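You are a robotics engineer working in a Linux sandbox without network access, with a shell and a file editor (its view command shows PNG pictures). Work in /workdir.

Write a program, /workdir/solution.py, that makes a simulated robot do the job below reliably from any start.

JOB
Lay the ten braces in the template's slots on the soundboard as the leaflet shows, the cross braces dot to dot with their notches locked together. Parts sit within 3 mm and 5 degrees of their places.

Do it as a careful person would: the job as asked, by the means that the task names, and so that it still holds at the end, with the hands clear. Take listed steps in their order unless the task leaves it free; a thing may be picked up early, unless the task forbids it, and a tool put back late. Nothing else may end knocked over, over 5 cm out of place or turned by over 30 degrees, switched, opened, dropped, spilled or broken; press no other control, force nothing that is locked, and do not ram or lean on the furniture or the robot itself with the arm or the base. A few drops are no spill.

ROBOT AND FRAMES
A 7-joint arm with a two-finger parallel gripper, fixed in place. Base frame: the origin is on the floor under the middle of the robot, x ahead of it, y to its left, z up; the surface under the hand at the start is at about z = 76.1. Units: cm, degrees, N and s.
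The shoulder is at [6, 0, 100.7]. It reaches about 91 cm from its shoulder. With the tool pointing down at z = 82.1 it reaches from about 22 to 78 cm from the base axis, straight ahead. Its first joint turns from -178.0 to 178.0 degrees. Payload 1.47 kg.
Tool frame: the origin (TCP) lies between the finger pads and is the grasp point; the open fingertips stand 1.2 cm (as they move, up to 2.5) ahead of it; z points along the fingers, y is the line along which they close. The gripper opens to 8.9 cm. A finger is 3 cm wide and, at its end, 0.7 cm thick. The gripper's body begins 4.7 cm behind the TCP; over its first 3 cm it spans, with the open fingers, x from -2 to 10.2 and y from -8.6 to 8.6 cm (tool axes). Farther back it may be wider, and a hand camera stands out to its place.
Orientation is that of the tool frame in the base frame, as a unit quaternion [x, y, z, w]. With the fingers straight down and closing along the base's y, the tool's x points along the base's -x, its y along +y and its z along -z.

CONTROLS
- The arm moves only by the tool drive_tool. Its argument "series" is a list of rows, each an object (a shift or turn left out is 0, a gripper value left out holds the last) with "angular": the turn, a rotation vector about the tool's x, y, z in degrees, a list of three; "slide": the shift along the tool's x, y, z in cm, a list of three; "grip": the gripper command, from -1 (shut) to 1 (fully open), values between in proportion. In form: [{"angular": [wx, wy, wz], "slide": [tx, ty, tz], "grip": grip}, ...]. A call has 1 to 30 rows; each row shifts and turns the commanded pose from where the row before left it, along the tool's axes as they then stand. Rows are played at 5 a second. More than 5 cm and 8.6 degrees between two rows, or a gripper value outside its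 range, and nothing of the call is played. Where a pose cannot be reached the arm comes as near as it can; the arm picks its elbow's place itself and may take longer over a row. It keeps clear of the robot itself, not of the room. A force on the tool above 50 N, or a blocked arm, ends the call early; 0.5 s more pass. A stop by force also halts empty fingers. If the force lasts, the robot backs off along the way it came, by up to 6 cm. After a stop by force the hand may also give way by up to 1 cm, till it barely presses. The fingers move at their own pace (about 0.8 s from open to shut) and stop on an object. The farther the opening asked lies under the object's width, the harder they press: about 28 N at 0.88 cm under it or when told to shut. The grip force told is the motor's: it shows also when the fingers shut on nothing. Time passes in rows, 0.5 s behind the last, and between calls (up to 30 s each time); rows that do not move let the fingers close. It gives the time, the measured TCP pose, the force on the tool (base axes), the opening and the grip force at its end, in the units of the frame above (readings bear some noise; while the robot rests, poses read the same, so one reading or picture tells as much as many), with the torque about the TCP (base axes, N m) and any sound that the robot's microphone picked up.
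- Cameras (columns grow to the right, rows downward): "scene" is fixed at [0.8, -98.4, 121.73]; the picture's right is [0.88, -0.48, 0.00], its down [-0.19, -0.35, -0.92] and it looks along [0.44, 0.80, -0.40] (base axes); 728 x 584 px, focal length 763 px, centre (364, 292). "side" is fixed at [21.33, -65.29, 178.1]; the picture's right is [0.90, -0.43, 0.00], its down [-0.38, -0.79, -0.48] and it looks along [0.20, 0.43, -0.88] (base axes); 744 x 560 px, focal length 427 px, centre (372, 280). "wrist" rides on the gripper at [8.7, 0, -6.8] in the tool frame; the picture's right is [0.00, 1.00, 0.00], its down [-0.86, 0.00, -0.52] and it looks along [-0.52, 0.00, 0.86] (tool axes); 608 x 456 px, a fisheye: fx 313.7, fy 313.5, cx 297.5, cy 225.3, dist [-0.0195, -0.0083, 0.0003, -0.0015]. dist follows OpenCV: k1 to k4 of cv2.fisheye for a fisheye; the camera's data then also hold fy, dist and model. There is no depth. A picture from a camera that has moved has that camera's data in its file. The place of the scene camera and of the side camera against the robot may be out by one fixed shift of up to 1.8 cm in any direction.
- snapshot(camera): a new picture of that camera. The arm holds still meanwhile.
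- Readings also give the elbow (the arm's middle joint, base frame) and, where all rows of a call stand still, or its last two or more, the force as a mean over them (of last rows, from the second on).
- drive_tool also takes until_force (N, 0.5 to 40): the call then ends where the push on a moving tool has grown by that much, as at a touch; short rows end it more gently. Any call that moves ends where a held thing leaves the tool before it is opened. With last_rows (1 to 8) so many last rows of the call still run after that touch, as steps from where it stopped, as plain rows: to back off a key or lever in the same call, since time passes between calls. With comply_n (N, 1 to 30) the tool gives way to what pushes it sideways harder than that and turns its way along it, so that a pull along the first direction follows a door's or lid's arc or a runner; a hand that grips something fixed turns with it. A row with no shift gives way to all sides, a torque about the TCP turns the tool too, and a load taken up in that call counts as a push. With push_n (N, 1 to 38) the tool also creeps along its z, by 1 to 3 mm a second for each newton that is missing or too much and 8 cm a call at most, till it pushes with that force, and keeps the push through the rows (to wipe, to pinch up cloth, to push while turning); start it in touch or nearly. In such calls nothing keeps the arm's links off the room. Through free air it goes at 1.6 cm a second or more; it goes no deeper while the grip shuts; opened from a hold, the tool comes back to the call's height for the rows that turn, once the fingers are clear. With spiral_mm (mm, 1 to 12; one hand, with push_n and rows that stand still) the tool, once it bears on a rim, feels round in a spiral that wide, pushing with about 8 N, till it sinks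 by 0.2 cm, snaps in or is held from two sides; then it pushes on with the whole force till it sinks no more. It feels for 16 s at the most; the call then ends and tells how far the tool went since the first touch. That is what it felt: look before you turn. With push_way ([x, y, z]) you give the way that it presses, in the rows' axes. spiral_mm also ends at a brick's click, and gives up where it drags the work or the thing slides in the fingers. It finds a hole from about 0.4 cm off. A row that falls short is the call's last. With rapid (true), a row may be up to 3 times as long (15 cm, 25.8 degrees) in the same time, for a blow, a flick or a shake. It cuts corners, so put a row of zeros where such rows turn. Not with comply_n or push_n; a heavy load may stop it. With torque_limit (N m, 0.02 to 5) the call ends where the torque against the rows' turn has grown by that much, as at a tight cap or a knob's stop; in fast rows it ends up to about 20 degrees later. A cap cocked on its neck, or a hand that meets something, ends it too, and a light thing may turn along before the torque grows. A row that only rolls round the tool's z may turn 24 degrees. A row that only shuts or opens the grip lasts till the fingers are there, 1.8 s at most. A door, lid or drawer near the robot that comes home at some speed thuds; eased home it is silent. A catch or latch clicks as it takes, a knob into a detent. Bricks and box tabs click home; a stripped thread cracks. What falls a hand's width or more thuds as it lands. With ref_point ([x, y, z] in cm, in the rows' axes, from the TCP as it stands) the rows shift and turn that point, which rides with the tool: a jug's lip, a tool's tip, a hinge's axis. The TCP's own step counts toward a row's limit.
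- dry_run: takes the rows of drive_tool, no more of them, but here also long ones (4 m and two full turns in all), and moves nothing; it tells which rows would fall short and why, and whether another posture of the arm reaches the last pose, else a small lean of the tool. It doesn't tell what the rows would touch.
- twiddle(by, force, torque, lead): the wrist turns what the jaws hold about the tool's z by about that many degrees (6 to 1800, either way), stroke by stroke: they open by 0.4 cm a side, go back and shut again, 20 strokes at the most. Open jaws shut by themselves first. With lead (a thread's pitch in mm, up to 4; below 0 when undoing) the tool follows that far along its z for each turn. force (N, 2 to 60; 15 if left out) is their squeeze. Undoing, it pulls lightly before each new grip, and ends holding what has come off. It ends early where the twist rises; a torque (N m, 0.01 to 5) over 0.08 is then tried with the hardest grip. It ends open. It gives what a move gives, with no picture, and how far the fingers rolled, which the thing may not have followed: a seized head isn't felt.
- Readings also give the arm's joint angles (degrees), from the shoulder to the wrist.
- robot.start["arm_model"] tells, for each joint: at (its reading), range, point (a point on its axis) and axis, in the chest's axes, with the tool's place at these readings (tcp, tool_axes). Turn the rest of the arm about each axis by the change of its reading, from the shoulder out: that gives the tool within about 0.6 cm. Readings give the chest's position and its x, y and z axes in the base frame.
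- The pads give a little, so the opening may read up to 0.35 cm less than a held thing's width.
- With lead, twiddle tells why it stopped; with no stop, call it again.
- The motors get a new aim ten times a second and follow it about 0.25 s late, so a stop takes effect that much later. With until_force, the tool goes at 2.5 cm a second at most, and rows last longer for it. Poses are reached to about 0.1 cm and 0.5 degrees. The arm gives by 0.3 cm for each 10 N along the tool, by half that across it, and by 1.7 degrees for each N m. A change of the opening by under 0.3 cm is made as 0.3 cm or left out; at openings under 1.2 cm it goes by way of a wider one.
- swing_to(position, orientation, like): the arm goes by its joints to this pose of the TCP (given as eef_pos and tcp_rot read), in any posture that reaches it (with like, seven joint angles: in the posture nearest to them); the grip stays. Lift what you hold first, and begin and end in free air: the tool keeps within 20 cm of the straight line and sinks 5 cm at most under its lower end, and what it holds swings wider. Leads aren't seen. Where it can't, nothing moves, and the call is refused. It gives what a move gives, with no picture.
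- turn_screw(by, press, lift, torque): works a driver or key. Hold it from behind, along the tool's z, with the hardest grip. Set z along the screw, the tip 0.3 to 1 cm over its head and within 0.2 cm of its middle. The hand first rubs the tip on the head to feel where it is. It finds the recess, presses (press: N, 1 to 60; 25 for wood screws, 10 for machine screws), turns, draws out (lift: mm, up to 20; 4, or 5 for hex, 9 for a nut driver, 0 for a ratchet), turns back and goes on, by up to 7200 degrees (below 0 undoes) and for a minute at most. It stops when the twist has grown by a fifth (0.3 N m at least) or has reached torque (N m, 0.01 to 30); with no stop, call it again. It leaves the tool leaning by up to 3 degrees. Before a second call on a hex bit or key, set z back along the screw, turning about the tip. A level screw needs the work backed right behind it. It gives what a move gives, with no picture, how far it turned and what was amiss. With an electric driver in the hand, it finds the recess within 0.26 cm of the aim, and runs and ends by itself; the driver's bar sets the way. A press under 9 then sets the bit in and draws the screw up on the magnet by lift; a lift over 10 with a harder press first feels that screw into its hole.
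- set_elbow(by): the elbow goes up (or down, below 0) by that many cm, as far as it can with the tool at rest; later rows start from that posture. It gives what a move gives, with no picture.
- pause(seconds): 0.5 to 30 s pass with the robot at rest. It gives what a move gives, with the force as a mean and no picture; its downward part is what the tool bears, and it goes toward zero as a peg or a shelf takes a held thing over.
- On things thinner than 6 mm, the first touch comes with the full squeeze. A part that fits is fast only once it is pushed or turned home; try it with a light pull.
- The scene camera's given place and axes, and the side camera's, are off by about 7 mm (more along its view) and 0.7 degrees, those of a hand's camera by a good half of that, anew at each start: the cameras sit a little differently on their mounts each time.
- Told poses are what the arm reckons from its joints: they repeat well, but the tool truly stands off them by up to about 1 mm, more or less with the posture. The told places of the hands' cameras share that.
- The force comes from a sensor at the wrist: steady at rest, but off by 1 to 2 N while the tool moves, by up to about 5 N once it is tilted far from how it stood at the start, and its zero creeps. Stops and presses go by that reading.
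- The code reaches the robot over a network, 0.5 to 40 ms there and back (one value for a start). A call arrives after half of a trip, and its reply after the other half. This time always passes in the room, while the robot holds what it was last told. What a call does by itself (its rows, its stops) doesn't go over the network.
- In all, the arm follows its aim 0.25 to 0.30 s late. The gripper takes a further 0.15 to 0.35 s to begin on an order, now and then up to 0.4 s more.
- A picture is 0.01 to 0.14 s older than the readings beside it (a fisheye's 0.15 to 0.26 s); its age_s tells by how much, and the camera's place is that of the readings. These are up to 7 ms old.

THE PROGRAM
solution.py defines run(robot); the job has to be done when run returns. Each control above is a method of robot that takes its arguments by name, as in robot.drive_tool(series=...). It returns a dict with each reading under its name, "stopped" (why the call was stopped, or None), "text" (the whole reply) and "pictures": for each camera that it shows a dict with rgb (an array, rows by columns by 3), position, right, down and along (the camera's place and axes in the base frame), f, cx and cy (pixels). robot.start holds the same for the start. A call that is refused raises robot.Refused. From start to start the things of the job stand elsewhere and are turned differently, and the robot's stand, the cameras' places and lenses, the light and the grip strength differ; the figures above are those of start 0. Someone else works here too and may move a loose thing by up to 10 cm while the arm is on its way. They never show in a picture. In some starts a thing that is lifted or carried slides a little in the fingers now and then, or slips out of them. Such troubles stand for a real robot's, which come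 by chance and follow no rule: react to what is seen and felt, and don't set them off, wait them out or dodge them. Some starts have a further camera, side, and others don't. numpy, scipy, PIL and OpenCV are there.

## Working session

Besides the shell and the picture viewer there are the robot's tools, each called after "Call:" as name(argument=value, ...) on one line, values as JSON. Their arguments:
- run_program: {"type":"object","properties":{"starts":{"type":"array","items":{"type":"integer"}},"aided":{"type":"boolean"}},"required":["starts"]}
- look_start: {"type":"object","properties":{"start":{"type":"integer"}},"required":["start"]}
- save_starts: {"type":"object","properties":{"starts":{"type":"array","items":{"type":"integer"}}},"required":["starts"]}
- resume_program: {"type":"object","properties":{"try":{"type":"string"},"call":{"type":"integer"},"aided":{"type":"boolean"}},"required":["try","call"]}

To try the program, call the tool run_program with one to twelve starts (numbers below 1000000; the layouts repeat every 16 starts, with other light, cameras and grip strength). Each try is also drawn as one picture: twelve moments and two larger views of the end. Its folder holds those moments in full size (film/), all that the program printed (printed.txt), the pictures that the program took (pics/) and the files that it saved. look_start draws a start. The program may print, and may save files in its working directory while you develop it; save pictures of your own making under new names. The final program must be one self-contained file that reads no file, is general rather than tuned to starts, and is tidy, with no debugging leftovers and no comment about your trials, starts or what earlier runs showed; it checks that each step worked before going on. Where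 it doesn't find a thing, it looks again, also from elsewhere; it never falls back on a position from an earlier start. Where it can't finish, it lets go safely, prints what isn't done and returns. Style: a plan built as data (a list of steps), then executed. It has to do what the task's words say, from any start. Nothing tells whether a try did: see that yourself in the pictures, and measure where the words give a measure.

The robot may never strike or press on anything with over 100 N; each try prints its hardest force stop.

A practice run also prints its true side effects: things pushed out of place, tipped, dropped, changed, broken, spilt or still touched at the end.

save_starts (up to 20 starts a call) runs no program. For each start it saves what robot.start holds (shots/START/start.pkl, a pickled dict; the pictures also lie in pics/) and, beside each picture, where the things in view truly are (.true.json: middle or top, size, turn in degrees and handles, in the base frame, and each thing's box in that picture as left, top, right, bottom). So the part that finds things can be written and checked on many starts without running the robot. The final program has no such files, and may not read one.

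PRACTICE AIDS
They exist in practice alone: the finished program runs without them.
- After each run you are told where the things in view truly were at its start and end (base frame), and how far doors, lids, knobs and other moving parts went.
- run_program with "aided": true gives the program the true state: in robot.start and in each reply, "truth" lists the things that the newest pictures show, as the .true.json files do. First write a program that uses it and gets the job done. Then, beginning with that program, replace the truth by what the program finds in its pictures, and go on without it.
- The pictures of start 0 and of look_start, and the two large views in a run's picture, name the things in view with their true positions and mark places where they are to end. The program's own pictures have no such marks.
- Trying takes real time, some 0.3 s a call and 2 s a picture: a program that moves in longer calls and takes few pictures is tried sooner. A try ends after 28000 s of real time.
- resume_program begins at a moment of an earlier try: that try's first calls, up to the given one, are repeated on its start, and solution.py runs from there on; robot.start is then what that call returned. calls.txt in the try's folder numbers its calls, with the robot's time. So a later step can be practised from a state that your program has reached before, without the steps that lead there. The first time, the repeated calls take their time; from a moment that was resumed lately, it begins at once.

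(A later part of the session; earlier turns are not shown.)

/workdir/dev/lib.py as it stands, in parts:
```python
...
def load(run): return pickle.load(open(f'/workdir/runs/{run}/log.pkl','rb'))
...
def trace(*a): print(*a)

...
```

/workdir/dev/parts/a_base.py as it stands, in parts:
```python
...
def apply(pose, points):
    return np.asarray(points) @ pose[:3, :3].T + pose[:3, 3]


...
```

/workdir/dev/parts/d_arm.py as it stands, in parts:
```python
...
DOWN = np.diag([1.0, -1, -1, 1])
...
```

```bash
cd /workdir; cat > dev/zcheck.py <<'E'
import pickle,re,sys,numpy as np
def vec(l): return np.array([float(x) for x in l.split('[')[2].split(']')[0].split()])
run=sys.argv[1]
L=pickle.load(open(f'/workdir/runs/{run}/log.pkl','rb'))
a,b=(int(x) for x in sys.argv[2:4]) if len(sys.argv)>2 else (0,9999)
for l in open(f'/workdir/runs/{run}/trace.txt'):
    m=re.match(r'\[(\d+)\|',l)
    if not m or not a<=int(m.group(1))<=b: continue
    if any(w in l for w in ('] DOWN','spiral [','hover error','] closed')):
        r=L[int(m.group(1))][2]; i=int(m.group(1))
        j=i
        while 'eef_pos' not in L[j][2]: j-=1
        e=np.array(L[j][2]['eef_pos'])
        T=[t for t in r.get('truth',[]) if 'tilt' in t and 'leaf' not in t['name']]
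        if not T: continue
        t=min(T,key=lambda t:np.linalg.norm(np.array(t['centre'])[:2]-e[:2]))
        print(i,l.split()[1],vec(l).round(2),'| tcp z',e[2],t['name'][:6],t['centre'],t['tilt'],t['foot_top_z'],'tcp-c',round(e[2]-t['centre'][2],2))
E
python3 dev/zcheck.py 024_start23 145 310 | sed 's/  */ /g'; python3 dev/zcheck.py 024_start20 28 90| sed 's/  */ /g'
```

```text
147 closed [ 0.03 -0.02 -0.07 0.23 0.02 0.2 ] | tcp z 77.02 finger [47.1, -21.8, 74.7] 0 [74.0, 75.4] tcp-c 2.32
156 hover [ 0.02 -0.02 0.93 -0.02 0.02 0.04] | tcp z 80.1 finger [33.6, 7.0, 77.7] 1 [77.1, 78.4] tcp-c 2.4
157 DOWN [ 0.02 -0.12 0.47 0.02 0.11 -0.01] | tcp z 79.59 finger [33.7, 7.0, 77.2] 1 [76.5, 77.9] tcp-c 2.39
158 spiral [-0.09 -0.14 -0.02 0.04 0.34 -0.14] | tcp z 79.1 finger [33.6, 7.0, 76.8] 0 [76.1, 77.4] tcp-c 2.3
171 closed [ 0.02 -0. -0.04 0.03 -0.11 0.12] | tcp z 76.99 finger [26.8, -23.8, 74.7] 0 [74.0, 75.4] tcp-c 2.29
180 hover [-0.01 -0.01 0.94 -0.09 -0.09 0.16] | tcp z 80.07 finger [30.6, 10.0, 77.8] 1 [77.1, 78.5] tcp-c 2.27
181 DOWN [ 0.02 -0.17 0.41 -0.08 0.24 0.19] | tcp z 79.5 finger [30.6, 10.1, 77.2] 1 [76.5, 77.9] tcp-c 2.3
182 spiral [-0.29 -0.08 -0.03 -0.8 0.1 0.08] | tcp z 79.06 finger [30.3, 10.1, 76.8] 1 [76.1, 77.4] tcp-c 2.26
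195 closed [ 0. 0.02 -0.04 0.02 -0.16 0.03] | tcp z 76.99 finger [29.1, -31.9, 74.7] 0 [74.0, 75.4] tcp-c 2.29
204 hover [ 0.14 -0.01 0.88 -0.11 0.15 -0.21] | tcp z 80.0 finger [49.7, 7.0, 77.5] 2 [76.8, 78.2] tcp-c 2.5
206 hover [-0.03 -0.01 0.92 -0.13 -0.39 0.3 ] | tcp z 80.03 finger [49.5, 7.0, 77.5] 1 [76.8, 78.2] tcp-c 2.53
207 DOWN [-0.03 -0.07 0.18 -0.2 -0.26 0.34] | tcp z 79.27 finger [49.5, 7.0, 76.8] 1 [76.1, 77.5] tcp-c 2.47
208 spiral [ 0.08 -0.09 0.18 -0.08 -0.24 0.09] | tcp z 79.27 finger [49.6, 6.9, 76.8] 2 [76.1, 77.4] tcp-c 2.47
209 spiral [-0.12 0. 0.16 -0.54 -0.3 -0.02] | tcp z 79.25 finger [49.4, 7.1, 76.8] 2 [76.1, 77.5] tcp-c 2.45
212 hover [-0.03 0.08 0.89 -0. -0.52 -0.07] | tcp z 80.02 finger [49.5, 7.1, 77.5] 2 [76.8, 78.2] tcp-c 2.52
214 hover [-0. -0.09 0.9 -0.02 0.33 -0.02] | tcp z 80.03 finger [49.5, 6.9, 77.5] 2 [76.8, 78.2] tcp-c 2.53
216 hover [ 0.02 0.03 0.9 -0.05 -0.22 -0.04] | tcp z 80.03 finger [49.5, 7.0, 77.5] 2 [76.8, 78.2] tcp-c 2.53
217 DOWN [ 0.09 -0.05 0.2 -0.1 -0.13 -0.02] | tcp z 79.29 finger [49.6, 7.0, 76.8] 2 [76.1, 77.5] tcp-c 2.49
218 spiral [-0.04 -0.05 0.16 -0.2 -0.26 0.34] | tcp z 79.25 finger [49.5, 7.0, 76.8] 2 [76.1, 77.5] tcp-c 2.45
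219 spiral [ 0.07 -0.12 0.16 0.86 -0.35 0.34] | tcp z 79.25 finger [49.6, 6.9, 76.8] 0 [76.1, 77.4] tcp-c 2.45
237 closed [-0.03 0.03 -0.05 0.23 -0.03 0. ] | tcp z 77.0 finger [61.5, -11.0, 74.7] 0 [74.0, 75.4] tcp-c 2.3
246 hover [ 0.05 -0.02 0.89 0.19 -0.08 0.12] | tcp z 80.04 finger [49.6, 7.0, 77.5] 1 [76.8, 78.3] tcp-c 2.54
247 DOWN [ 0.08 -0.08 0.18 0.11 0.02 0.11] | tcp z 79.28 finger [49.6, 7.0, 76.8] 1 [76.1, 77.5] tcp-c 2.48
248 spiral [-0.11 -0.14 0.16 1.45 -0.5 0.22] | tcp z 79.26 finger [49.4, 7.0, 76.8] 1 [76.1, 77.4] tcp-c 2.46
249 spiral [ 0.01 -0.1 0.13 1.37 -0.74 0.9 ] | tcp z 79.23 finger [49.6, 7.0, 76.8] 0 [76.1, 77.4] tcp-c 2.43
262 closed [-0.04 0.06 -0.03 -0.1 -0.05 -0.06] | tcp z 76.98 finger [50.3, -28.9, 74.7] 0 [74.0, 75.4] tcp-c 2.28
271 hover [-0.02 0.03 0.81 0.1 -0.31 0.11] | tcp z 79.93 finger [52.7, 10.1, 77.6] 1 [76.9, 78.3] tcp-c 2.33
272 DOWN [ 0.03 -0.12 0.42 0.06 -0.46 -0.04] | tcp z 79.5 finger [52.7, 10.0, 77.2] 1 [76.5, 77.9] tcp-c 2.3
273 spiral [-0.08 -0.12 0.01 -1.13 0.66 -0.74] | tcp z 79.09 finger [52.6, 10.0, 76.8] 1 [76.1, 77.5] tcp-c 2.29
286 closed [ 0.01 -0.01 -0.02 0.23 0.02 -0.26] | tcp z 76.97 wide t [37.9, -46.3, 74.9] 0 [74.0, 75.7] tcp-c 2.07
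295 hover [ 0.05 0.09 0.89 0.06 0.15 -0.22] | tcp z 79.99 wide t [41.6, -10.1, 77.6] 1 [76.5, 78.7] tcp-c 2.39
297 hover [ 0.02 -0.02 0.88 -0.1 -0.42 0.27] | tcp z 80.0 wide t [41.5, -10.2, 77.6] 2 [76.4, 78.7] tcp-c 2.4
299 hover [ 0. -0.01 0.88 0.07 0.11 -0.22] | tcp z 79.98 wide t [41.5, -10.2, 77.6] 1 [76.5, 78.6] tcp-c 2.38
300 DOWN [-0.02 -0.03 0.46 0.12 0.34 -0.22] | tcp z 79.52 wide t [41.5, -10.2, 77.1] 1 [76.1, 78.2] tcp-c 2.42
301 spiral [-0.14 -0.05 0.19 0.92 0.23 -0.34] | tcp z 79.25 wide t [41.4, -10.2, 76.9] 1 [76.1, 77.8] tcp-c 2.35
302 spiral [-0.13 0.05 0.19 1.6 1.14 -2.51] | tcp z 79.23 wide t [41.4, -10.2, 76.9] 0 [76.1, 77.8] tcp-c 2.33
305 hover [ 0.09 0.06 0.77 0.25 0.46 -1.1 ] | tcp z 79.87 wide t [41.6, -10.1, 77.5] 1 [76.5, 78.6] tcp-c 2.37
307 hover [-0.02 -0.01 0.84 0.04 -0.52 -0.02] | tcp z 79.96 wide t [41.5, -10.2, 77.6] 2 [76.5, 78.8] tcp-c 2.36
308 DOWN [ 0.01 -0.07 0.37 0.12 -0.23 0.01] | tcp z 79.44 wide t [41.5, -10.2, 77.1] 1 [76.1, 78.2] tcp-c 2.34
309 spiral [-0.05 -0.01 0.15 -0.46 0.34 0.24] | tcp z 79.21 wide t [41.5, -10.1, 76.9] 0 [76.1, 77.8] tcp-c 2.31
310 spiral [-0.12 -0.07 0.14 -1.49 0. -0.45] | tcp z 79.2 wide t [41.4, -10.2, 76.9] 1 [76.1, 77.8] tcp-c 2.3
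30 closed [ 0.04 0.03 -0.03 0. 0. 0.02] | tcp z 77.22 red-do [24.0, 50.3, 74.8] 0 [74.0, 75.6] tcp-c 2.42
39 hover [ 0.02 0.02 0.96 -0.05 0.05 0.23] | tcp z 80.3 red-do [41.4, 28.3, 77.9] 0 [77.1, 78.7] tcp-c 2.4
41 hover [-0.07 -0.01 0.87 -0.01 0.04 -0.28] | tcp z 80.19 red-do [41.3, 28.3, 77.8] 0 [77.0, 78.6] tcp-c 2.39
43 hover [ 0.03 0.02 0.97 -0.02 0.04 0.22] | tcp z 80.29 red-do [41.4, 28.3, 77.9] 0 [77.1, 78.7] tcp-c 2.39
45 hover [0.02 0.01 0.86 0. 0.08 0.21] | tcp z 80.18 red-do [41.4, 28.3, 77.8] 0 [77.0, 78.6] tcp-c 2.38
46 DOWN [ 0.08 -0.03 -0.03 0.46 0. -0.39] | tcp z 79.29 red-do [41.4, 28.3, 76.9] 0 [76.1, 77.7] tcp-c 2.39
59 closed [ 0.01 -0. 0. -0.11 -0.04 -0.11] | tcp z 77.19 blue-d [19.1, 51.8, 74.8] 0 [74.0, 75.6] tcp-c 2.39
69 hover [-0.03 -0.08 1.92 0.24 -0.14 0.01] | tcp z 81.26 blue-d [44.5, 31.5, 78.6] 0 [77.8, 79.4] tcp-c 2.66
71 hover [ 0.04 0.08 1.95 0.29 -0.08 -0.02] | tcp z 81.26 blue-d [44.6, 31.4, 78.6] 0 [77.8, 79.5] tcp-c 2.66
73 hover [ 0. 0. 1.86 -0.33 0.26 -0.02] | tcp z 81.16 blue-d [44.5, 31.5, 78.5] 1 [77.7, 79.4] tcp-c 2.66
74 DOWN [-0.04 -0.02 0.23 -0.41 0.4 -0.08] | tcp z 79.52 blue-d [44.5, 31.6, 76.9] 1 [76.1, 77.7] tcp-c 2.62
75 spiral [ 0.04 -0.03 0.2 0.32 0.65 -0.48] | tcp z 79.49 blue-d [44.5, 31.5, 76.9] 0 [76.1, 77.7] tcp-c 2.59
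76 spiral [-0.09 0.01 0.2 0.4 1.05 -0.97] | tcp z 79.49 blue-d [44.5, 31.6, 76.9] 0 [76.1, 77.7] tcp-c 2.59
79 hover [-0.29 -0.26 1.67 -0.04 -0.19 0.26] | tcp z 80.97 blue-d [44.3, 31.7, 78.4] 1 [77.3, 79.4] tcp-c 2.57
81 hover [ 0.03 0.03 1.91 -0.06 -0.2 0.29] | tcp z 81.2 blue-d [44.6, 31.4, 78.6] 1 [77.5, 79.7] tcp-c 2.6
83 hover [ 0.03 0.03 1.9 -0.08 -0.22 0.3 ] | tcp z 81.19 blue-d [44.6, 31.4, 78.6] 1 [77.5, 79.7] tcp-c 2.59
85 hover [-0.01 -0.03 1.89 0.19 0.13 -0.44] | tcp z 81.19 blue-d [44.5, 31.5, 78.6] 1 [77.6, 79.6] tcp-c 2.59
86 DOWN [ 0.05 -0. 1.36 0.16 0.32 -0.64] | tcp z 80.65 blue-d [44.5, 31.5, 78.0] 1 [77.0, 79.1] tcp-c 2.65
87 spiral [ 0.12 0.01 0.56 -0. 0.16 -0.32] | tcp z 79.85 blue-d [44.6, 31.4, 77.2] 1 [76.1, 78.4] tcp-c 2.65
88 spiral [-0.12 0.06 0.57 -0. 0.16 -0.32] | tcp z 79.86 blue-d [44.6, 31.6, 77.2] 1 [76.1, 78.4] tcp-c 2.66
```

```bash
cd /workdir; cat > dev/bias2.py <<'E'
import re,glob,sys,pickle,numpy as np,collections
from scipy.spatial.transform import Rotation
np.set_printoptions(suppress=True,linewidth=200,precision=3)
def vec(l): return np.array([float(x) for x in l.split('[')[2].split(']')[0].split()])
rows=collections.defaultdict(list)
for p in sys.argv[1:]:
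    for d in sorted(glob.glob(f'/workdir/runs/{p}_start*')):
        try: L=pickle.load(open(d+'/log.pkl','rb'))
        except Exception: continue
        def pose(j):
            while not isinstance(L[j][2],dict) or 'eef_pos' not in L[j][2]: j-=1
            return np.array(L[j][2]['eef_pos']),Rotation.from_quat(L[j][2]['tcp_rot'])
        cur=None
        for l in open(d+'/trace.txt'):
            m=re.match(r'\[(\d+)\|',l)
            if not m: continue
            i=int(m.group(1))
            if '] held' in l: h=vec(l); slid=False
            if ' slid [' in l: slid=True
            if 'hover error' in l: e=vec(l); ph=pose(i)
            if '] DOWN' in l or 'spiral [' in l:
                pp=pose(i); dd=ph[1].inv().apply(pp[0]-ph[0])*[1,-1,-1]; yaw=-(ph[1].inv()*pp[1]).as_rotvec(degrees=True)[2]
                r=[e[0]+dd[0],e[1]+dd[1],vec(l)[2],e[5]+yaw]
                if '] DOWN' in l: k=l.split()[2]; cur=dict(run=d[-11:],hover=e[[0,1,5]],down=r,end=r,held=h[[0,1,5]],slid=slid,seen=None); rows[k].append(cur)
                else: cur['end']=r
            if '] seated' in l and cur: cur['seen']=vec(l)[[0,1,5]]
pickle.dump(dict(rows),open('/tmp/rows.pkl','wb'))
for k,R in rows.items():
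    R=[r for r in R if not r['slid']]
    ok=[r for r in R if r['down'][2]<0.15]; no=[r for r in R if r['down'][2]>=0.15]; sp=[r for r in no if r['end'][2]<0.15]
    f=lambda X,key:(f"{np.mean([np.array(r[key])[[0,1,-1]] for r in X],0)}±{np.std([np.array(r[key])[[0,1,-1]] for r in X],0)}" if X else '-')
    print(f'{k:11s} {len(ok)}/{len(R)} ok',f(ok,'down'),'blocked',f(no,'down'),'spiral end',f(sp,'end'))
E
python3 dev/bias2.py 015 017 024; grep -h verify runs/024_start{16,17,18,19,21,22,23}/trace.txt | sed 's/  */ /g' | awk '{$1="";print}' | sort -s -k2,2 | cut -c1-110 | head -80
```

```text
red-dotted  20/44 ok [0.024 0.016 0.006]±[0.02  0.029 0.118] blocked [0.034 0.026 0.021]±[0.039 0.036 0.128] spiral end [-0.183 -0.081 -0.634]±[0. 0. 0.]
blue-dotted 17/63 ok [-0.023  0.025  0.031]±[0.045 0.028 0.122] blocked [-0.006  0.034 -0.015]±[0.048 0.033 0.148] spiral end [ 0.043 -0.05  -1.042]±[0.062 0.064 1.076]
long        19/23 ok [ 0.02  -0.003 -0.017]±[0.046 0.028 0.142] blocked [ 0.03  -0.002  0.133]±[0.041 0.043 0.093] spiral end [ 0.104 -0.027 -2.06 ]±[0. 0. 0.]
short       14/25 ok [0.025 0.008 0.028]±[0.041 0.017 0.122] blocked [0.029 0.016 0.032]±[0.046 0.042 0.156] spiral end [-0.121  0.031  0.029]±[0.038 0.033 0.591]
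finger      60/243 ok [-0.002 -0.001  0.052]±[0.044 0.034 0.176] blocked [0.025 0.    0.049]±[0.051 0.04  0.163] spiral end [-0.136  0.017 -0.094]±[0.086 0.052 0.515]
wide        16/21 ok [ 0.034 -0.01   0.   ]±[0.053 0.023 0.119] blocked [ 0.056 -0.008 -0.032]±[0.023 0.014 0.197] spiral end [-0.077  0.055 -0.473]±[0. 0. 0.]
narrow      16/40 ok [ 0.018  0.011 -0.104]±[0.04  0.035 0.161] blocked [ 0.021 -0.012  0.001]±[0.045 0.034 0.157] spiral end [-0.112  0.038 -0.549]±[0.088 0.045 1.165]
 verify blue-dotted cross brace [ 0.038 0.012 0.158 0. -0.22 -0.03 ] 599 1.0
 verify blue-dotted cross brace [ 0.024 -0.006 0.193 0. -0.216 0.093] 496 1.0
 verify blue-dotted cross brace [ 0.048 0.005 0.142 0. -0.169 0.003] 599 1.0
 verify blue-dotted cross brace [ 0.054 0.008 0.137 -0. -0.156 -0. ] 495 1.0
 verify blue-dotted cross brace [ 0.035 0.007 0.188 -0. -0.196 0.013] 599 1.0
 verify blue-dotted cross brace [ 0.043 -0.006 0.18 0. -0.217 0.012] 500 1.0
 verify blue-dotted cross brace [ 0.042 0.002 0.152 0. -0.234 0.001] 491 1.0
 verify finger brace [ 0.061 -0.003 0.199 -0. 0.993 -0.043] 197 0.97
 verify finger brace [ 0.107 -0.02 0.194 0. -0.713 0.06 ] 202 0.98
 verify finger brace [ 0.095 -0.023 0.172 -0. -0.228 -0.055] 192 1.0
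 verify finger brace [ 0.174 -0.01 0.203 -0. -0.653 -0.244] 202 1.0
 verify finger brace [ 0.051 -0.038 0.238 0. 0.675 0.352] 197 0.97
 verify finger brace [ 0.03 -0.026 0.205 -0. 0.162 0.431] 198 0.97
 verify finger brace [ 0.098 0.009 0.168 -0. 0.303 0.051] 235 1.0
 verify finger brace [ 0.077 -0.006 0.202 -0. -0.49 -0.2 ] 197 0.99
 verify finger brace [ 0.037 -0.022 0.175 -0. 0.271 0.069] 197 0.97
 verify finger brace [0.138 0.017 0.202 0. 0.104 0.451] 240 0.98
 verify finger brace [ 0.093 -0.001 0.133 0. -0.234 -0.207] 192 1.0
 verify finger brace [ 0.107 0.013 0.174 -0. 0.1 -0.251] 202 1.0
 verify finger brace [ 0.02 -0.006 0.131 -0. 0.618 0.224] 202 0.98
 verify finger brace [ 0.034 -0.032 0.212 -0. -0.208 0.179] 198 0.96
 verify finger brace [ 0.086 0.001 0.131 -0. -0.112 0.24 ] 273 0.99
 verify finger brace [ 0.087 0.012 0.201 -0. -0.117 -0.056] 197 0.97
 verify finger brace [ 0.053 -0.012 0.232 -0. 0.216 0.198] 197 0.97
 verify finger brace [ 0.135 -0.001 0.232 0. -0.649 0.463] 202 0.98
 verify finger brace [ 0.078 -0.02 0.166 -0. -0.177 -0.11 ] 192 1.0
 verify finger brace [ 0.156 0.002 0.172 -0. -0.352 -0.505] 202 1.0
 verify finger brace [ 0.048 -0.005 0.226 -0. 0.341 0.344] 197 0.97
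 verify finger brace [ 0.038 -0.019 0.231 -0. -0.089 0.31 ] 198 0.97
 verify finger brace [ 0.046 -0.014 0.187 -0. 0.455 -0.069] 235 1.0
 verify finger brace [ 0.089 -0.011 0.216 -0. -0.054 -0.434] 197 0.99
 verify finger brace [ 0.073 -0.019 0.215 -0. -0.189 0.129] 197 0.97
 verify finger brace [ 0.014 -0.017 0.213 -0. -0.237 0.154] 198 0.97
 verify finger brace [ 0.074 -0.005 0.171 0. 0.087 -0.273] 273 1.0
 verify finger brace [ 0.115 0.009 0.206 -0. -0.449 0.259] 197 1.0
 verify long tone bar [-0.002 -0.267 0.282 0. -0.394 -0.227] 327 0.88
 verify long tone bar [ 0.021 -0.004 0.223 0. 0.221 0.107] 332 1.0
 verify long tone bar [ 0.035 -0.011 0.219 0. 0.136 0.056] 302 1.0
 verify long tone bar [0.019 0.001 0.201 0. 0.061 0.02 ] 330 1.0
 verify long tone bar [ 0.036 -0.021 0.242 0. 0.194 -0.023] 318 1.0
 verify long tone bar [ 0.021 -0.008 0.245 0. 0.252 0.118] 332 1.0
 verify long tone bar [0.006 0.01 0.223 0. 0.162 0.077] 325 1.0
 verify narrow transverse brace [-0.013 -0.092 0.276 -0. -0.121 -0.026] 266 1.0
 verify narrow transverse brace [ 0.063 -0.1 0.263 -0. 0.143 -0.1 ] 249 1.0
 verify narrow transverse brace [ 0.085 -0.056 0.238 -0. -0.365 0.228] 271 1.0
 verify narrow transverse brace [ 0.035 -0.116 0.209 -0. 0.057 -0. ] 225 1.0
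 verify narrow transverse brace [ 0.006 -0.086 0.314 -0. -0.126 0.134] 275 1.0
 verify narrow transverse brace [-0.021 -0.059 0.317 -0. -0.115 0.12 ] 238 1.0
 verify narrow transverse brace [ 0.085 -0.07 0.236 -0. -0.021 0.2 ] 216 1.0
 verify red-dotted cross brace [ 0.034 -0.06 0.17 -0. 0.09 -0.081] 476 1.0
 verify red-dotted cross brace [-0.113 -0.056 0.184 -0. 0.104 -0.014] 472 1.0
 verify red-dotted cross brace [ 0.026 0.006 0.124 -0. -0.063 0.193] 476 1.0
 verify red-dotted cross brace [-0.052 -0.067 0.136 -0. 0.091 0.231] 466 1.0
 verify red-dotted cross brace [ 0.031 -0.037 0.2 -0. 0.057 -0.033] 476 1.0
 verify red-dotted cross brace [ 0.108 -0.057 0.22 -0. 0.159 0.041] 476 1.0
 verify red-dotted cross brace [ 0.066 -0.028 0.162 -0. 0.13 0.113] 465 1.0
 verify short tone bar [ 0.075 -0.039 0.321 0. 0.015 -0.065] 203 1.0
 verify short tone bar [ 0.024 -0.043 0.32 0. 0.087 0.011] 229 1.0
 verify short tone bar [ 0.071 -0.03 0.287 0. 0.043 0.165] 177 1.0
 verify short tone bar [ 0.041 -0.033 0.28 0. 0.225 0.177] 231 1.0
 verify short tone bar [ 0.077 -0.087 0.363 0. 0.257 -0.011] 193 1.0
 verify short tone bar [ 0.041 -0.066 0.378 0. 0.285 0.265] 211 1.0
 verify short tone bar [ 0.043 -0.036 0.315 0. 0.254 0.232] 257 1.0
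 verify wide transverse brace [ 0.021 -0.006 0.209 0. 0.142 -0.075] 320 1.0
 verify wide transverse brace [ 0.046 -0.034 0.186 0. 0. 0.174] 294 1.0
 verify wide transverse brace [ 0.032 -0.014 0.2 0. -0.038 -0.028] 321 1.0
 verify wide transverse brace [ 0.032 -0.034 0.158 0. 0.02 0.052] 316 1.0
 verify wide transverse brace [ 0.013 0.005 0.214 0. -0.041 0.016] 320 1.0
 verify wide transverse brace [ 0.025 0.011 0.228 0. -0.009 0.059] 304 1.0
 verify wide transverse brace [ 0.04 -0.032 0.179 0. 0.089 -0.012] 317 1.0
```

```bash
cd /workdir; cat dev/parts/b_view.py; ls runs/024_start20 | head -20; tail -qn1 runs/024_start*/trace.txt
```

```text
# ---------------------------------------------------------------- pictures

CAMERA_IN_TOOL = np.array([[0, -0.8557, -0.5175, 8.66], [1, 0, 0, 0], [0, -0.5175, 0.8557, -6.75], [0, 0, 0, 1]])
CAMERA_IN_TOOL[:3, :3] = Rotation.from_matrix(CAMERA_IN_TOOL[:3, :3]).as_matrix()
FINGER_TIP, FINGER_HALF_WIDTH, FULL_GAP = 2.47, 1.5, 8.88
BODY_EDGE = (2.7, -4.55)
CHANNELS = {"top": (-0.3, 0, 1), "wood": (0.7, 0.3, -0.2), "red": (1, -1, 0), "blue": (-1, 0, 1)}


class View:
    """A picture with its camera. For the wrist camera, gap is the fingers' opening."""

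    def __init__(self, picture, gap=None, mount_error=np.zeros(6)):
        self.rgb = np.asarray(picture["rgb"], np.float32)
        self.told = np.eye(4)
        axes = np.array([picture["right"], picture["down"], picture["along"]]).T
        self.told[:3, :3] = Rotation.from_matrix(axes).as_matrix()
        self.told[:3, 3] = picture["position"]
        self.pose = nudged(self.told, mount_error)
        self.tool = self.told @ inverse(CAMERA_IN_TOOL)
        self.gap = gap
        self.focal = np.array([picture["f"], picture.get("fy", picture["f"])])
        self.centre = np.array([picture["cx"], picture["cy"]])
        self.dist = picture["dist"] if picture.get("model") == "fisheye" else None

    def stretch(self, angle):
        return np.polyval([*self.dist[::-1], 1], angle * angle)

    def pixels(self, points, pose=None):
        local = apply(inverse(self.pose if pose is None else pose), points)
        if self.dist is None:
            return local[..., :2] / np.maximum(local[..., 2:], 1e-3) * self.focal + self.centre
        radius = np.linalg.norm(local[..., :2], axis=-1, keepdims=True) + 1e-9
        angle = np.minimum(np.arctan2(radius, local[..., 2:]), 1.5)
        return local[..., :2] / radius * angle * self.stretch(angle) * self.focal + self.centre

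    def sees(self, points):
        """Which points lie in the picture and are not behind the hand."""
        u, v = np.moveaxis(self.pixels(points), -1, 0)
        rows, columns = self.rgb.shape[:2]
        inside = (u > 5) & (u < columns - 6) & (v > 5) & (v < rows - 6)
        if self.gap is None:
            return inside
        inside &= np.hypot(u - columns / 2, v - rows / 2) < 0.505 * columns
        eye = apply(inverse(self.tool), self.pose[:3, 3])
        ray = apply(inverse(self.tool), points) - eye
        tip = np.interp(self.gap, [2.6, 4.4, FULL_GAP], [FINGER_TIP, 2.32, 1.17])
        for x in np.linspace(-FINGER_HALF_WIDTH, FINGER_HALF_WIDTH, 4):
            share = (x - eye[0]) / np.minimum(ray[..., 0], -1e-6)
            across = np.abs(eye[1] + share * ray[..., 1]) - self.gap / 2
            back = tip - eye[2] - share * ray[..., 2]
            outer = np.interp(back, [0, 2, 4.5, 5], [1.1, 1.8, 2.6, 9])
            inner = np.interp(back, [4, 6], [-0.02, -0.02 - 0.25 * self.gap]) - 0.03 * self.gap
            inside &= ~((share < 1) & (back > -0.25) & (across > inner) & (across < outer))
        body_x, body_z = BODY_EDGE
        return inside & (ray[..., 2] * (eye[0] - body_x) > ray[..., 0] * (eye[2] - body_z))

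    def sample(self, image, points):
        """The image's values at a grid of points."""
        uv = self.pixels(points).astype(np.float32)
        return cv2.remap(image, uv[..., 0], uv[..., 1], cv2.INTER_LINEAR)

    def channel(self, name):
        return self.rgb @ np.array(CHANNELS[name], np.float32)

    def greenness(self):
        red, green, blue = np.moveaxis(cv2.GaussianBlur(self.rgb, (0, 0), 1.0), -1, 0)
        return (green - np.maximum(red, blue)) / (green + 15)


# ---------------------------------------------------------------- fitting shapes to a picture's edges


@dataclass
class Edges:
    """Points on a thing's edges. The named channel falls in the direction of the normal."""
    points: np.ndarray
    tangents: np.ndarray
    normals: np.ndarray
    channels: np.ndarray
    tags: np.ndarray

    @staticmethod
    def of(points, tangents, normals, channel, tag=""):
        points = np.atleast_2d(points)
        return Edges(points, np.broadcast_to(tangents, points.shape), np.broadcast_to(normals, points.shape),
                     np.full(len(points), channel), np.full(len(points), tag))

    @staticmethod
    def flat(points, z, normals, channel, tag=""):
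        normals = np.broadcast_to(normals, points.shape)
        normals = np.c_[normals, np.zeros(len(points))]
        return Edges.of(np.c_[points, np.full(len(points), z)], np.cross(normals, (0, 0, 1)), normals, channel, tag)

    @staticmethod
    def circle(x, y, z, radius, count, sign, channel, tag=""):
        radial = direction(np.arange(count) * 360 / count).T
        return Edges.flat((x, y) + radius * radial, z, sign * radial, channel, tag)

    @staticmethod
    def join(parts):
        return Edges(*(np.concatenate(column) for column in zip(*(vars(part).values() for part in parts))))

    def moved(self, pose):
        turn = pose[:3, :3].T
        return Edges(apply(pose, self.points), self.tangents @ turn, self.normals @ turn, self.channels, self.tags)

    def only(self, keep):
        return Edges(*(column[keep] for column in vars(self).values()))


def edge_slopes(view, edges, reach):
    """How steeply the picture falls across each edge, up to reach pixels to either side."""
    at = view.pixels(edges.points)
    along = unit(view.pixels(edges.points + 0.02 * edges.tangents) - at)
    across = along[:, ::-1] * [-1, 1]
    outward = view.pixels(edges.points + 0.02 * edges.normals) - at
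    across *= np.where(np.sum(across * outward, 1) < 0, -1, 1)[:, None]
    shifts = np.arange(-reach - 3, reach + 3.01, 0.25)
    grid = at[:, None, None] + shifts[:, None, None] * across[:, None, None]
    grid = (grid + np.array([-1.5, 0, 1.5])[:, None] * along[:, None, None]).astype(np.float32)
    profiles = np.zeros((len(at), len(shifts)))
    for name in set(edges.channels):
        mine = edges.channels == name
        uv = grid[mine].reshape(mine.sum(), -1, 2)
        values = cv2.remap(view.channel(name), uv[..., 0], uv[..., 1], cv2.INTER_LINEAR,
                           borderMode=cv2.BORDER_REPLICATE)
        profiles[mine] = values.reshape(mine.sum(), -1, 3).mean(2)
    slopes = -4 * gaussian_filter1d(profiles, 3.2, axis=1, order=1)
    return at, across, shifts[11:-11], slopes[:, 11:-11]


def find_edges(view, edges, reach):
    """For each edge point: whether an edge was found near it, where, and its normal in the picture."""
    at, across, shifts, slopes = edge_slopes(view, edges, reach)
    best = 1 + np.argmax(slopes[:, 1:-1], 1)
    before, peak, after = (slopes[np.arange(len(at)), best + k] for k in (-1, 0, 1))
    found = (peak > 3) & (peak >= before) & (peak >= after)
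    shift = shifts[best] + 0.125 * (before - after) / np.minimum(before - 2 * peak + after, -1e-6)
    return found, at + shift[:, None] * across, across


FIXED = 0.002


def fit_edges(tracks, spread, reaches):
    """Finds the parameters that lay edges onto pictures.

    A track is (view, edges, place), where place(parameters) is the pose of the edges' frame.
    spread tells how far each parameter may be from zero. Also gives each point's miss in pixels.
    """
    spread = np.array(spread, float)
    values = np.zeros(len(spread))
    for reach in reaches:
        matches = [find_edges(view, edges.moved(place(values)), reach) for view, edges, place in tracks]
        found = np.concatenate([match[0] for match in matches])

        def misses(trial):
            return np.concatenate([np.sum((view.pixels(apply(place(trial), edges.points)) - at) * across, 1)
                                   for (view, edges, place), (_, at, across) in zip(tracks, matches)])

        miss = misses(values)
        slope = np.array([misses(values + 1e-4 * row) - miss for row in np.eye(len(values))]).T[found] / 1e-4
        change = np.zeros(len(values))
        for scale in np.geomspace(max(0.4, reach / 2), max(0.4, reach / 6), 4):
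            weight = 1 / (scale ** 2 + (miss[found] + slope @ change) ** 2)
            change = -np.linalg.solve(slope.T @ (slope * weight[:, None]) + np.diag(spread ** -2),
                                      slope.T @ (weight * miss[found]) + values / spread ** 2)
        values += change
    return values, np.where(found, np.abs(misses(values)), np.inf)


def hidden_by(view, points, kind, pose, margin=0.15):
    """Which points lie behind a brace."""
    eye = apply(inverse(pose), view.pose[:3, 3])
    ray = apply(inverse(pose), points) - eye
    high = np.array([kind.length / 2, kind.width / 2, kind.height]) + margin
    low = np.array([-high[0], -high[1], -margin])
    ray = np.where(np.abs(ray) < 1e-9, 1e-9, ray)
    first, second = (low - eye) / ray, (high - eye) / ray
    enters, leaves = np.minimum(first, second).max(-1), np.maximum(first, second).min(-1)
    return (enters < leaves) & (enters < 1)


def template_edges():
    parts = []
    for step in PLAN:
        length, width = step.kind.length + SLOT_PLAY_ALONG, step.kind.width + SLOT_PLAY_ACROSS
        along = np.linspace(0.4 - length / 2, length / 2 - 0.4, int(length / 0.35))
        if step.kind.dot:
            along = along[np.abs(along - NOTCH_AT) > 0.9]
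        across = np.linspace(-0.2, 0.2, 5)
        pose = level(step.x, step.y, 0, step.turn)
        for side in (1, -1):
            wall = Edges.flat(np.c_[along, np.full(len(along), side * width / 2)], 0, (0, -side), "top")
            end = Edges.flat(np.c_[np.full(5, side * length / 2), across], 0, (-side, 0), "top")
            parts += [wall.moved(pose), end.moved(pose)]
    parts.append(Edges.circle(*HOLE[:2], 0, HOLE[2], 70, -1, "top", "rim"))
    parts += [Edges.circle(x, y, DOT_RISE, radius, 14, 1, colour) for colour, (x, y, radius) in BOARD_DOTS.items()]
    for start, end in zip(BRIDGE_PLATE, np.roll(BRIDGE_PLATE, -1, 0)):
        share = np.linspace(0.12, 0.88, int(2 * np.linalg.norm(end - start)))[:, None]
        parts.append(Edges.flat(start + share * (end - start), -0.12, unit(end - start)[::-1] * [-1, 1], "wood"))
    points, normals = outline(count=200)
    return Edges.join(parts + [Edges.flat(points, 0, normals, "top", "rim")])


TEMPLATE_EDGES = template_edges()


def visible_template(view, board, braces=()):
    """The template's edges that the view shows well; braces are the (kind, pose) in the way."""
    edges = TEMPLATE_EDGES.moved(board)
    to_eye = unit(view.pose[:3, 3] - edges.points)
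    wall_shows = (edges.tags == "rim") & (np.sum(to_eye * edges.normals, 1) > 0.05)
    keep = view.sees(edges.points) & (to_eye[:, 2] > 0.5) & ~wall_shows
    for kind, pose in braces:
        keep &= ~hidden_by(view, edges.points, kind, pose, 0.25)
    return TEMPLATE_EDGES.only(keep)


def lying_edges(kind, eye):
    """The outline of a brace that lies on its side as seen from the eye, less the edges whose wall shows plainly."""
    x, z = kind.profile()
    corners = np.c_[np.r_[x[0], x, x[-1]], np.zeros(8), np.r_[0, z, 0]]
    parts = []
    for index, (start, end) in enumerate(zip(corners, np.roll(corners, -1, 0))):
        share = np.linspace(0.15, 0.85, 4 + int(2 * np.linalg.norm(end - start)))[:, None]
        tag = {0: "back", 6: "front", 3: "side", 7: "side"}.get(index, "taper")
        along = unit(end - start)
        outward = np.cross(along, (0, 1, 0))
        wall = kind.width * (outward @ (eye - start)) / np.sum((eye - start) ** 2)
        face = (0, np.sign(eye[1]) * kind.width / 2 * (wall < 0), 0)
        if wall < 0.008:
            parts.append(Edges.of(start + share * (end - start) + face, along, outward, "wood", tag))
    return parts


def standing_edges(kind, eye):
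    """The outline of a standing brace's top as seen from the eye, less a side whose wall shows."""
    corner_x, corner_z = kind.profile()
    x = np.linspace(0.12 - kind.length / 2, kind.length / 2 - 0.12, 26 + int(2.5 * kind.length))
    if kind is RED:
        x = x[np.abs(x - NOTCH_AT) > 0.9]
    z = np.interp(x, corner_x, corner_z)
    rise = (np.interp(x + 0.01, corner_x, corner_z) - z) / 0.01
    facing = ((eye[2] - z) - rise * (eye[0] - x)) / np.hypot(eye[2] - z, eye[0] - x) > 0.12
    x, z, tangents = x[facing], z[facing], unit(np.c_[np.ones_like(rise), 0 * rise, rise])[facing]
    parts = [Edges.of(np.c_[x, np.full(len(x), side * kind.width / 2), z], tangents, (0, side, 0), "wood", "side")
             for side in (1, -1) if (side * eye[1] - kind.width / 2) / eye[2] < 0.03]
    across = np.linspace(-0.28, 0.28, 5) * kind.width

    def crosswise(at, height, side, tag):
        outward = np.array([eye[2] - height, 0, at - eye[0]]) * side
        return Edges.of(np.c_[np.full(5, at), across, np.full(5, height)], (0, 1, 0), unit(outward), "wood", tag)

    for side, tag in ((1, "front"), (-1, "back")):
        corner = np.argmax(side * (corner_x - eye[0]) / (eye[2] - corner_z))
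        parts.append(crosswise(corner_x[corner] + 0.02 * side, corner_z[corner], side, tag))
        if side * eye[0] - kind.length / 2 > 0.3 * eye[2]:
            parts.append(crosswise(side * kind.length / 2, 0, side, "foot"))
    if kind.dot:
        parts.append(Edges.circle(DOT_AT, 0, kind.height + DOT_RISE, DOT_RADIUS, 16, 1, kind.dot, "dot"))
    return parts


def brace_edges(view, kind, pose):
    """The brace's edges that the view shows, in the brace's frame."""
    eye = apply(inverse(pose), view.pose[:3, 3])
    edges = Edges.join((lying_edges if abs(pose[2, 1]) > 0.7 else standing_edges)(kind, eye))
    return edges.only(view.sees(apply(pose, edges.points)))


calls.txt
film
film.png
log.pkl
pics
printed.txt
solution.py
trace.txt
[308|82] END real 705 cpu 17
[304|81] END real 686 cpu 19
[315|82] END real 687 cpu 17
[423|108] END real 921 cpu 26
[340|77] END real 1473 cpu 22
[293|78] END real 624 cpu 21
[289|77] END real 717 cpu 19
[352|92] END real 1070 cpu 18
```

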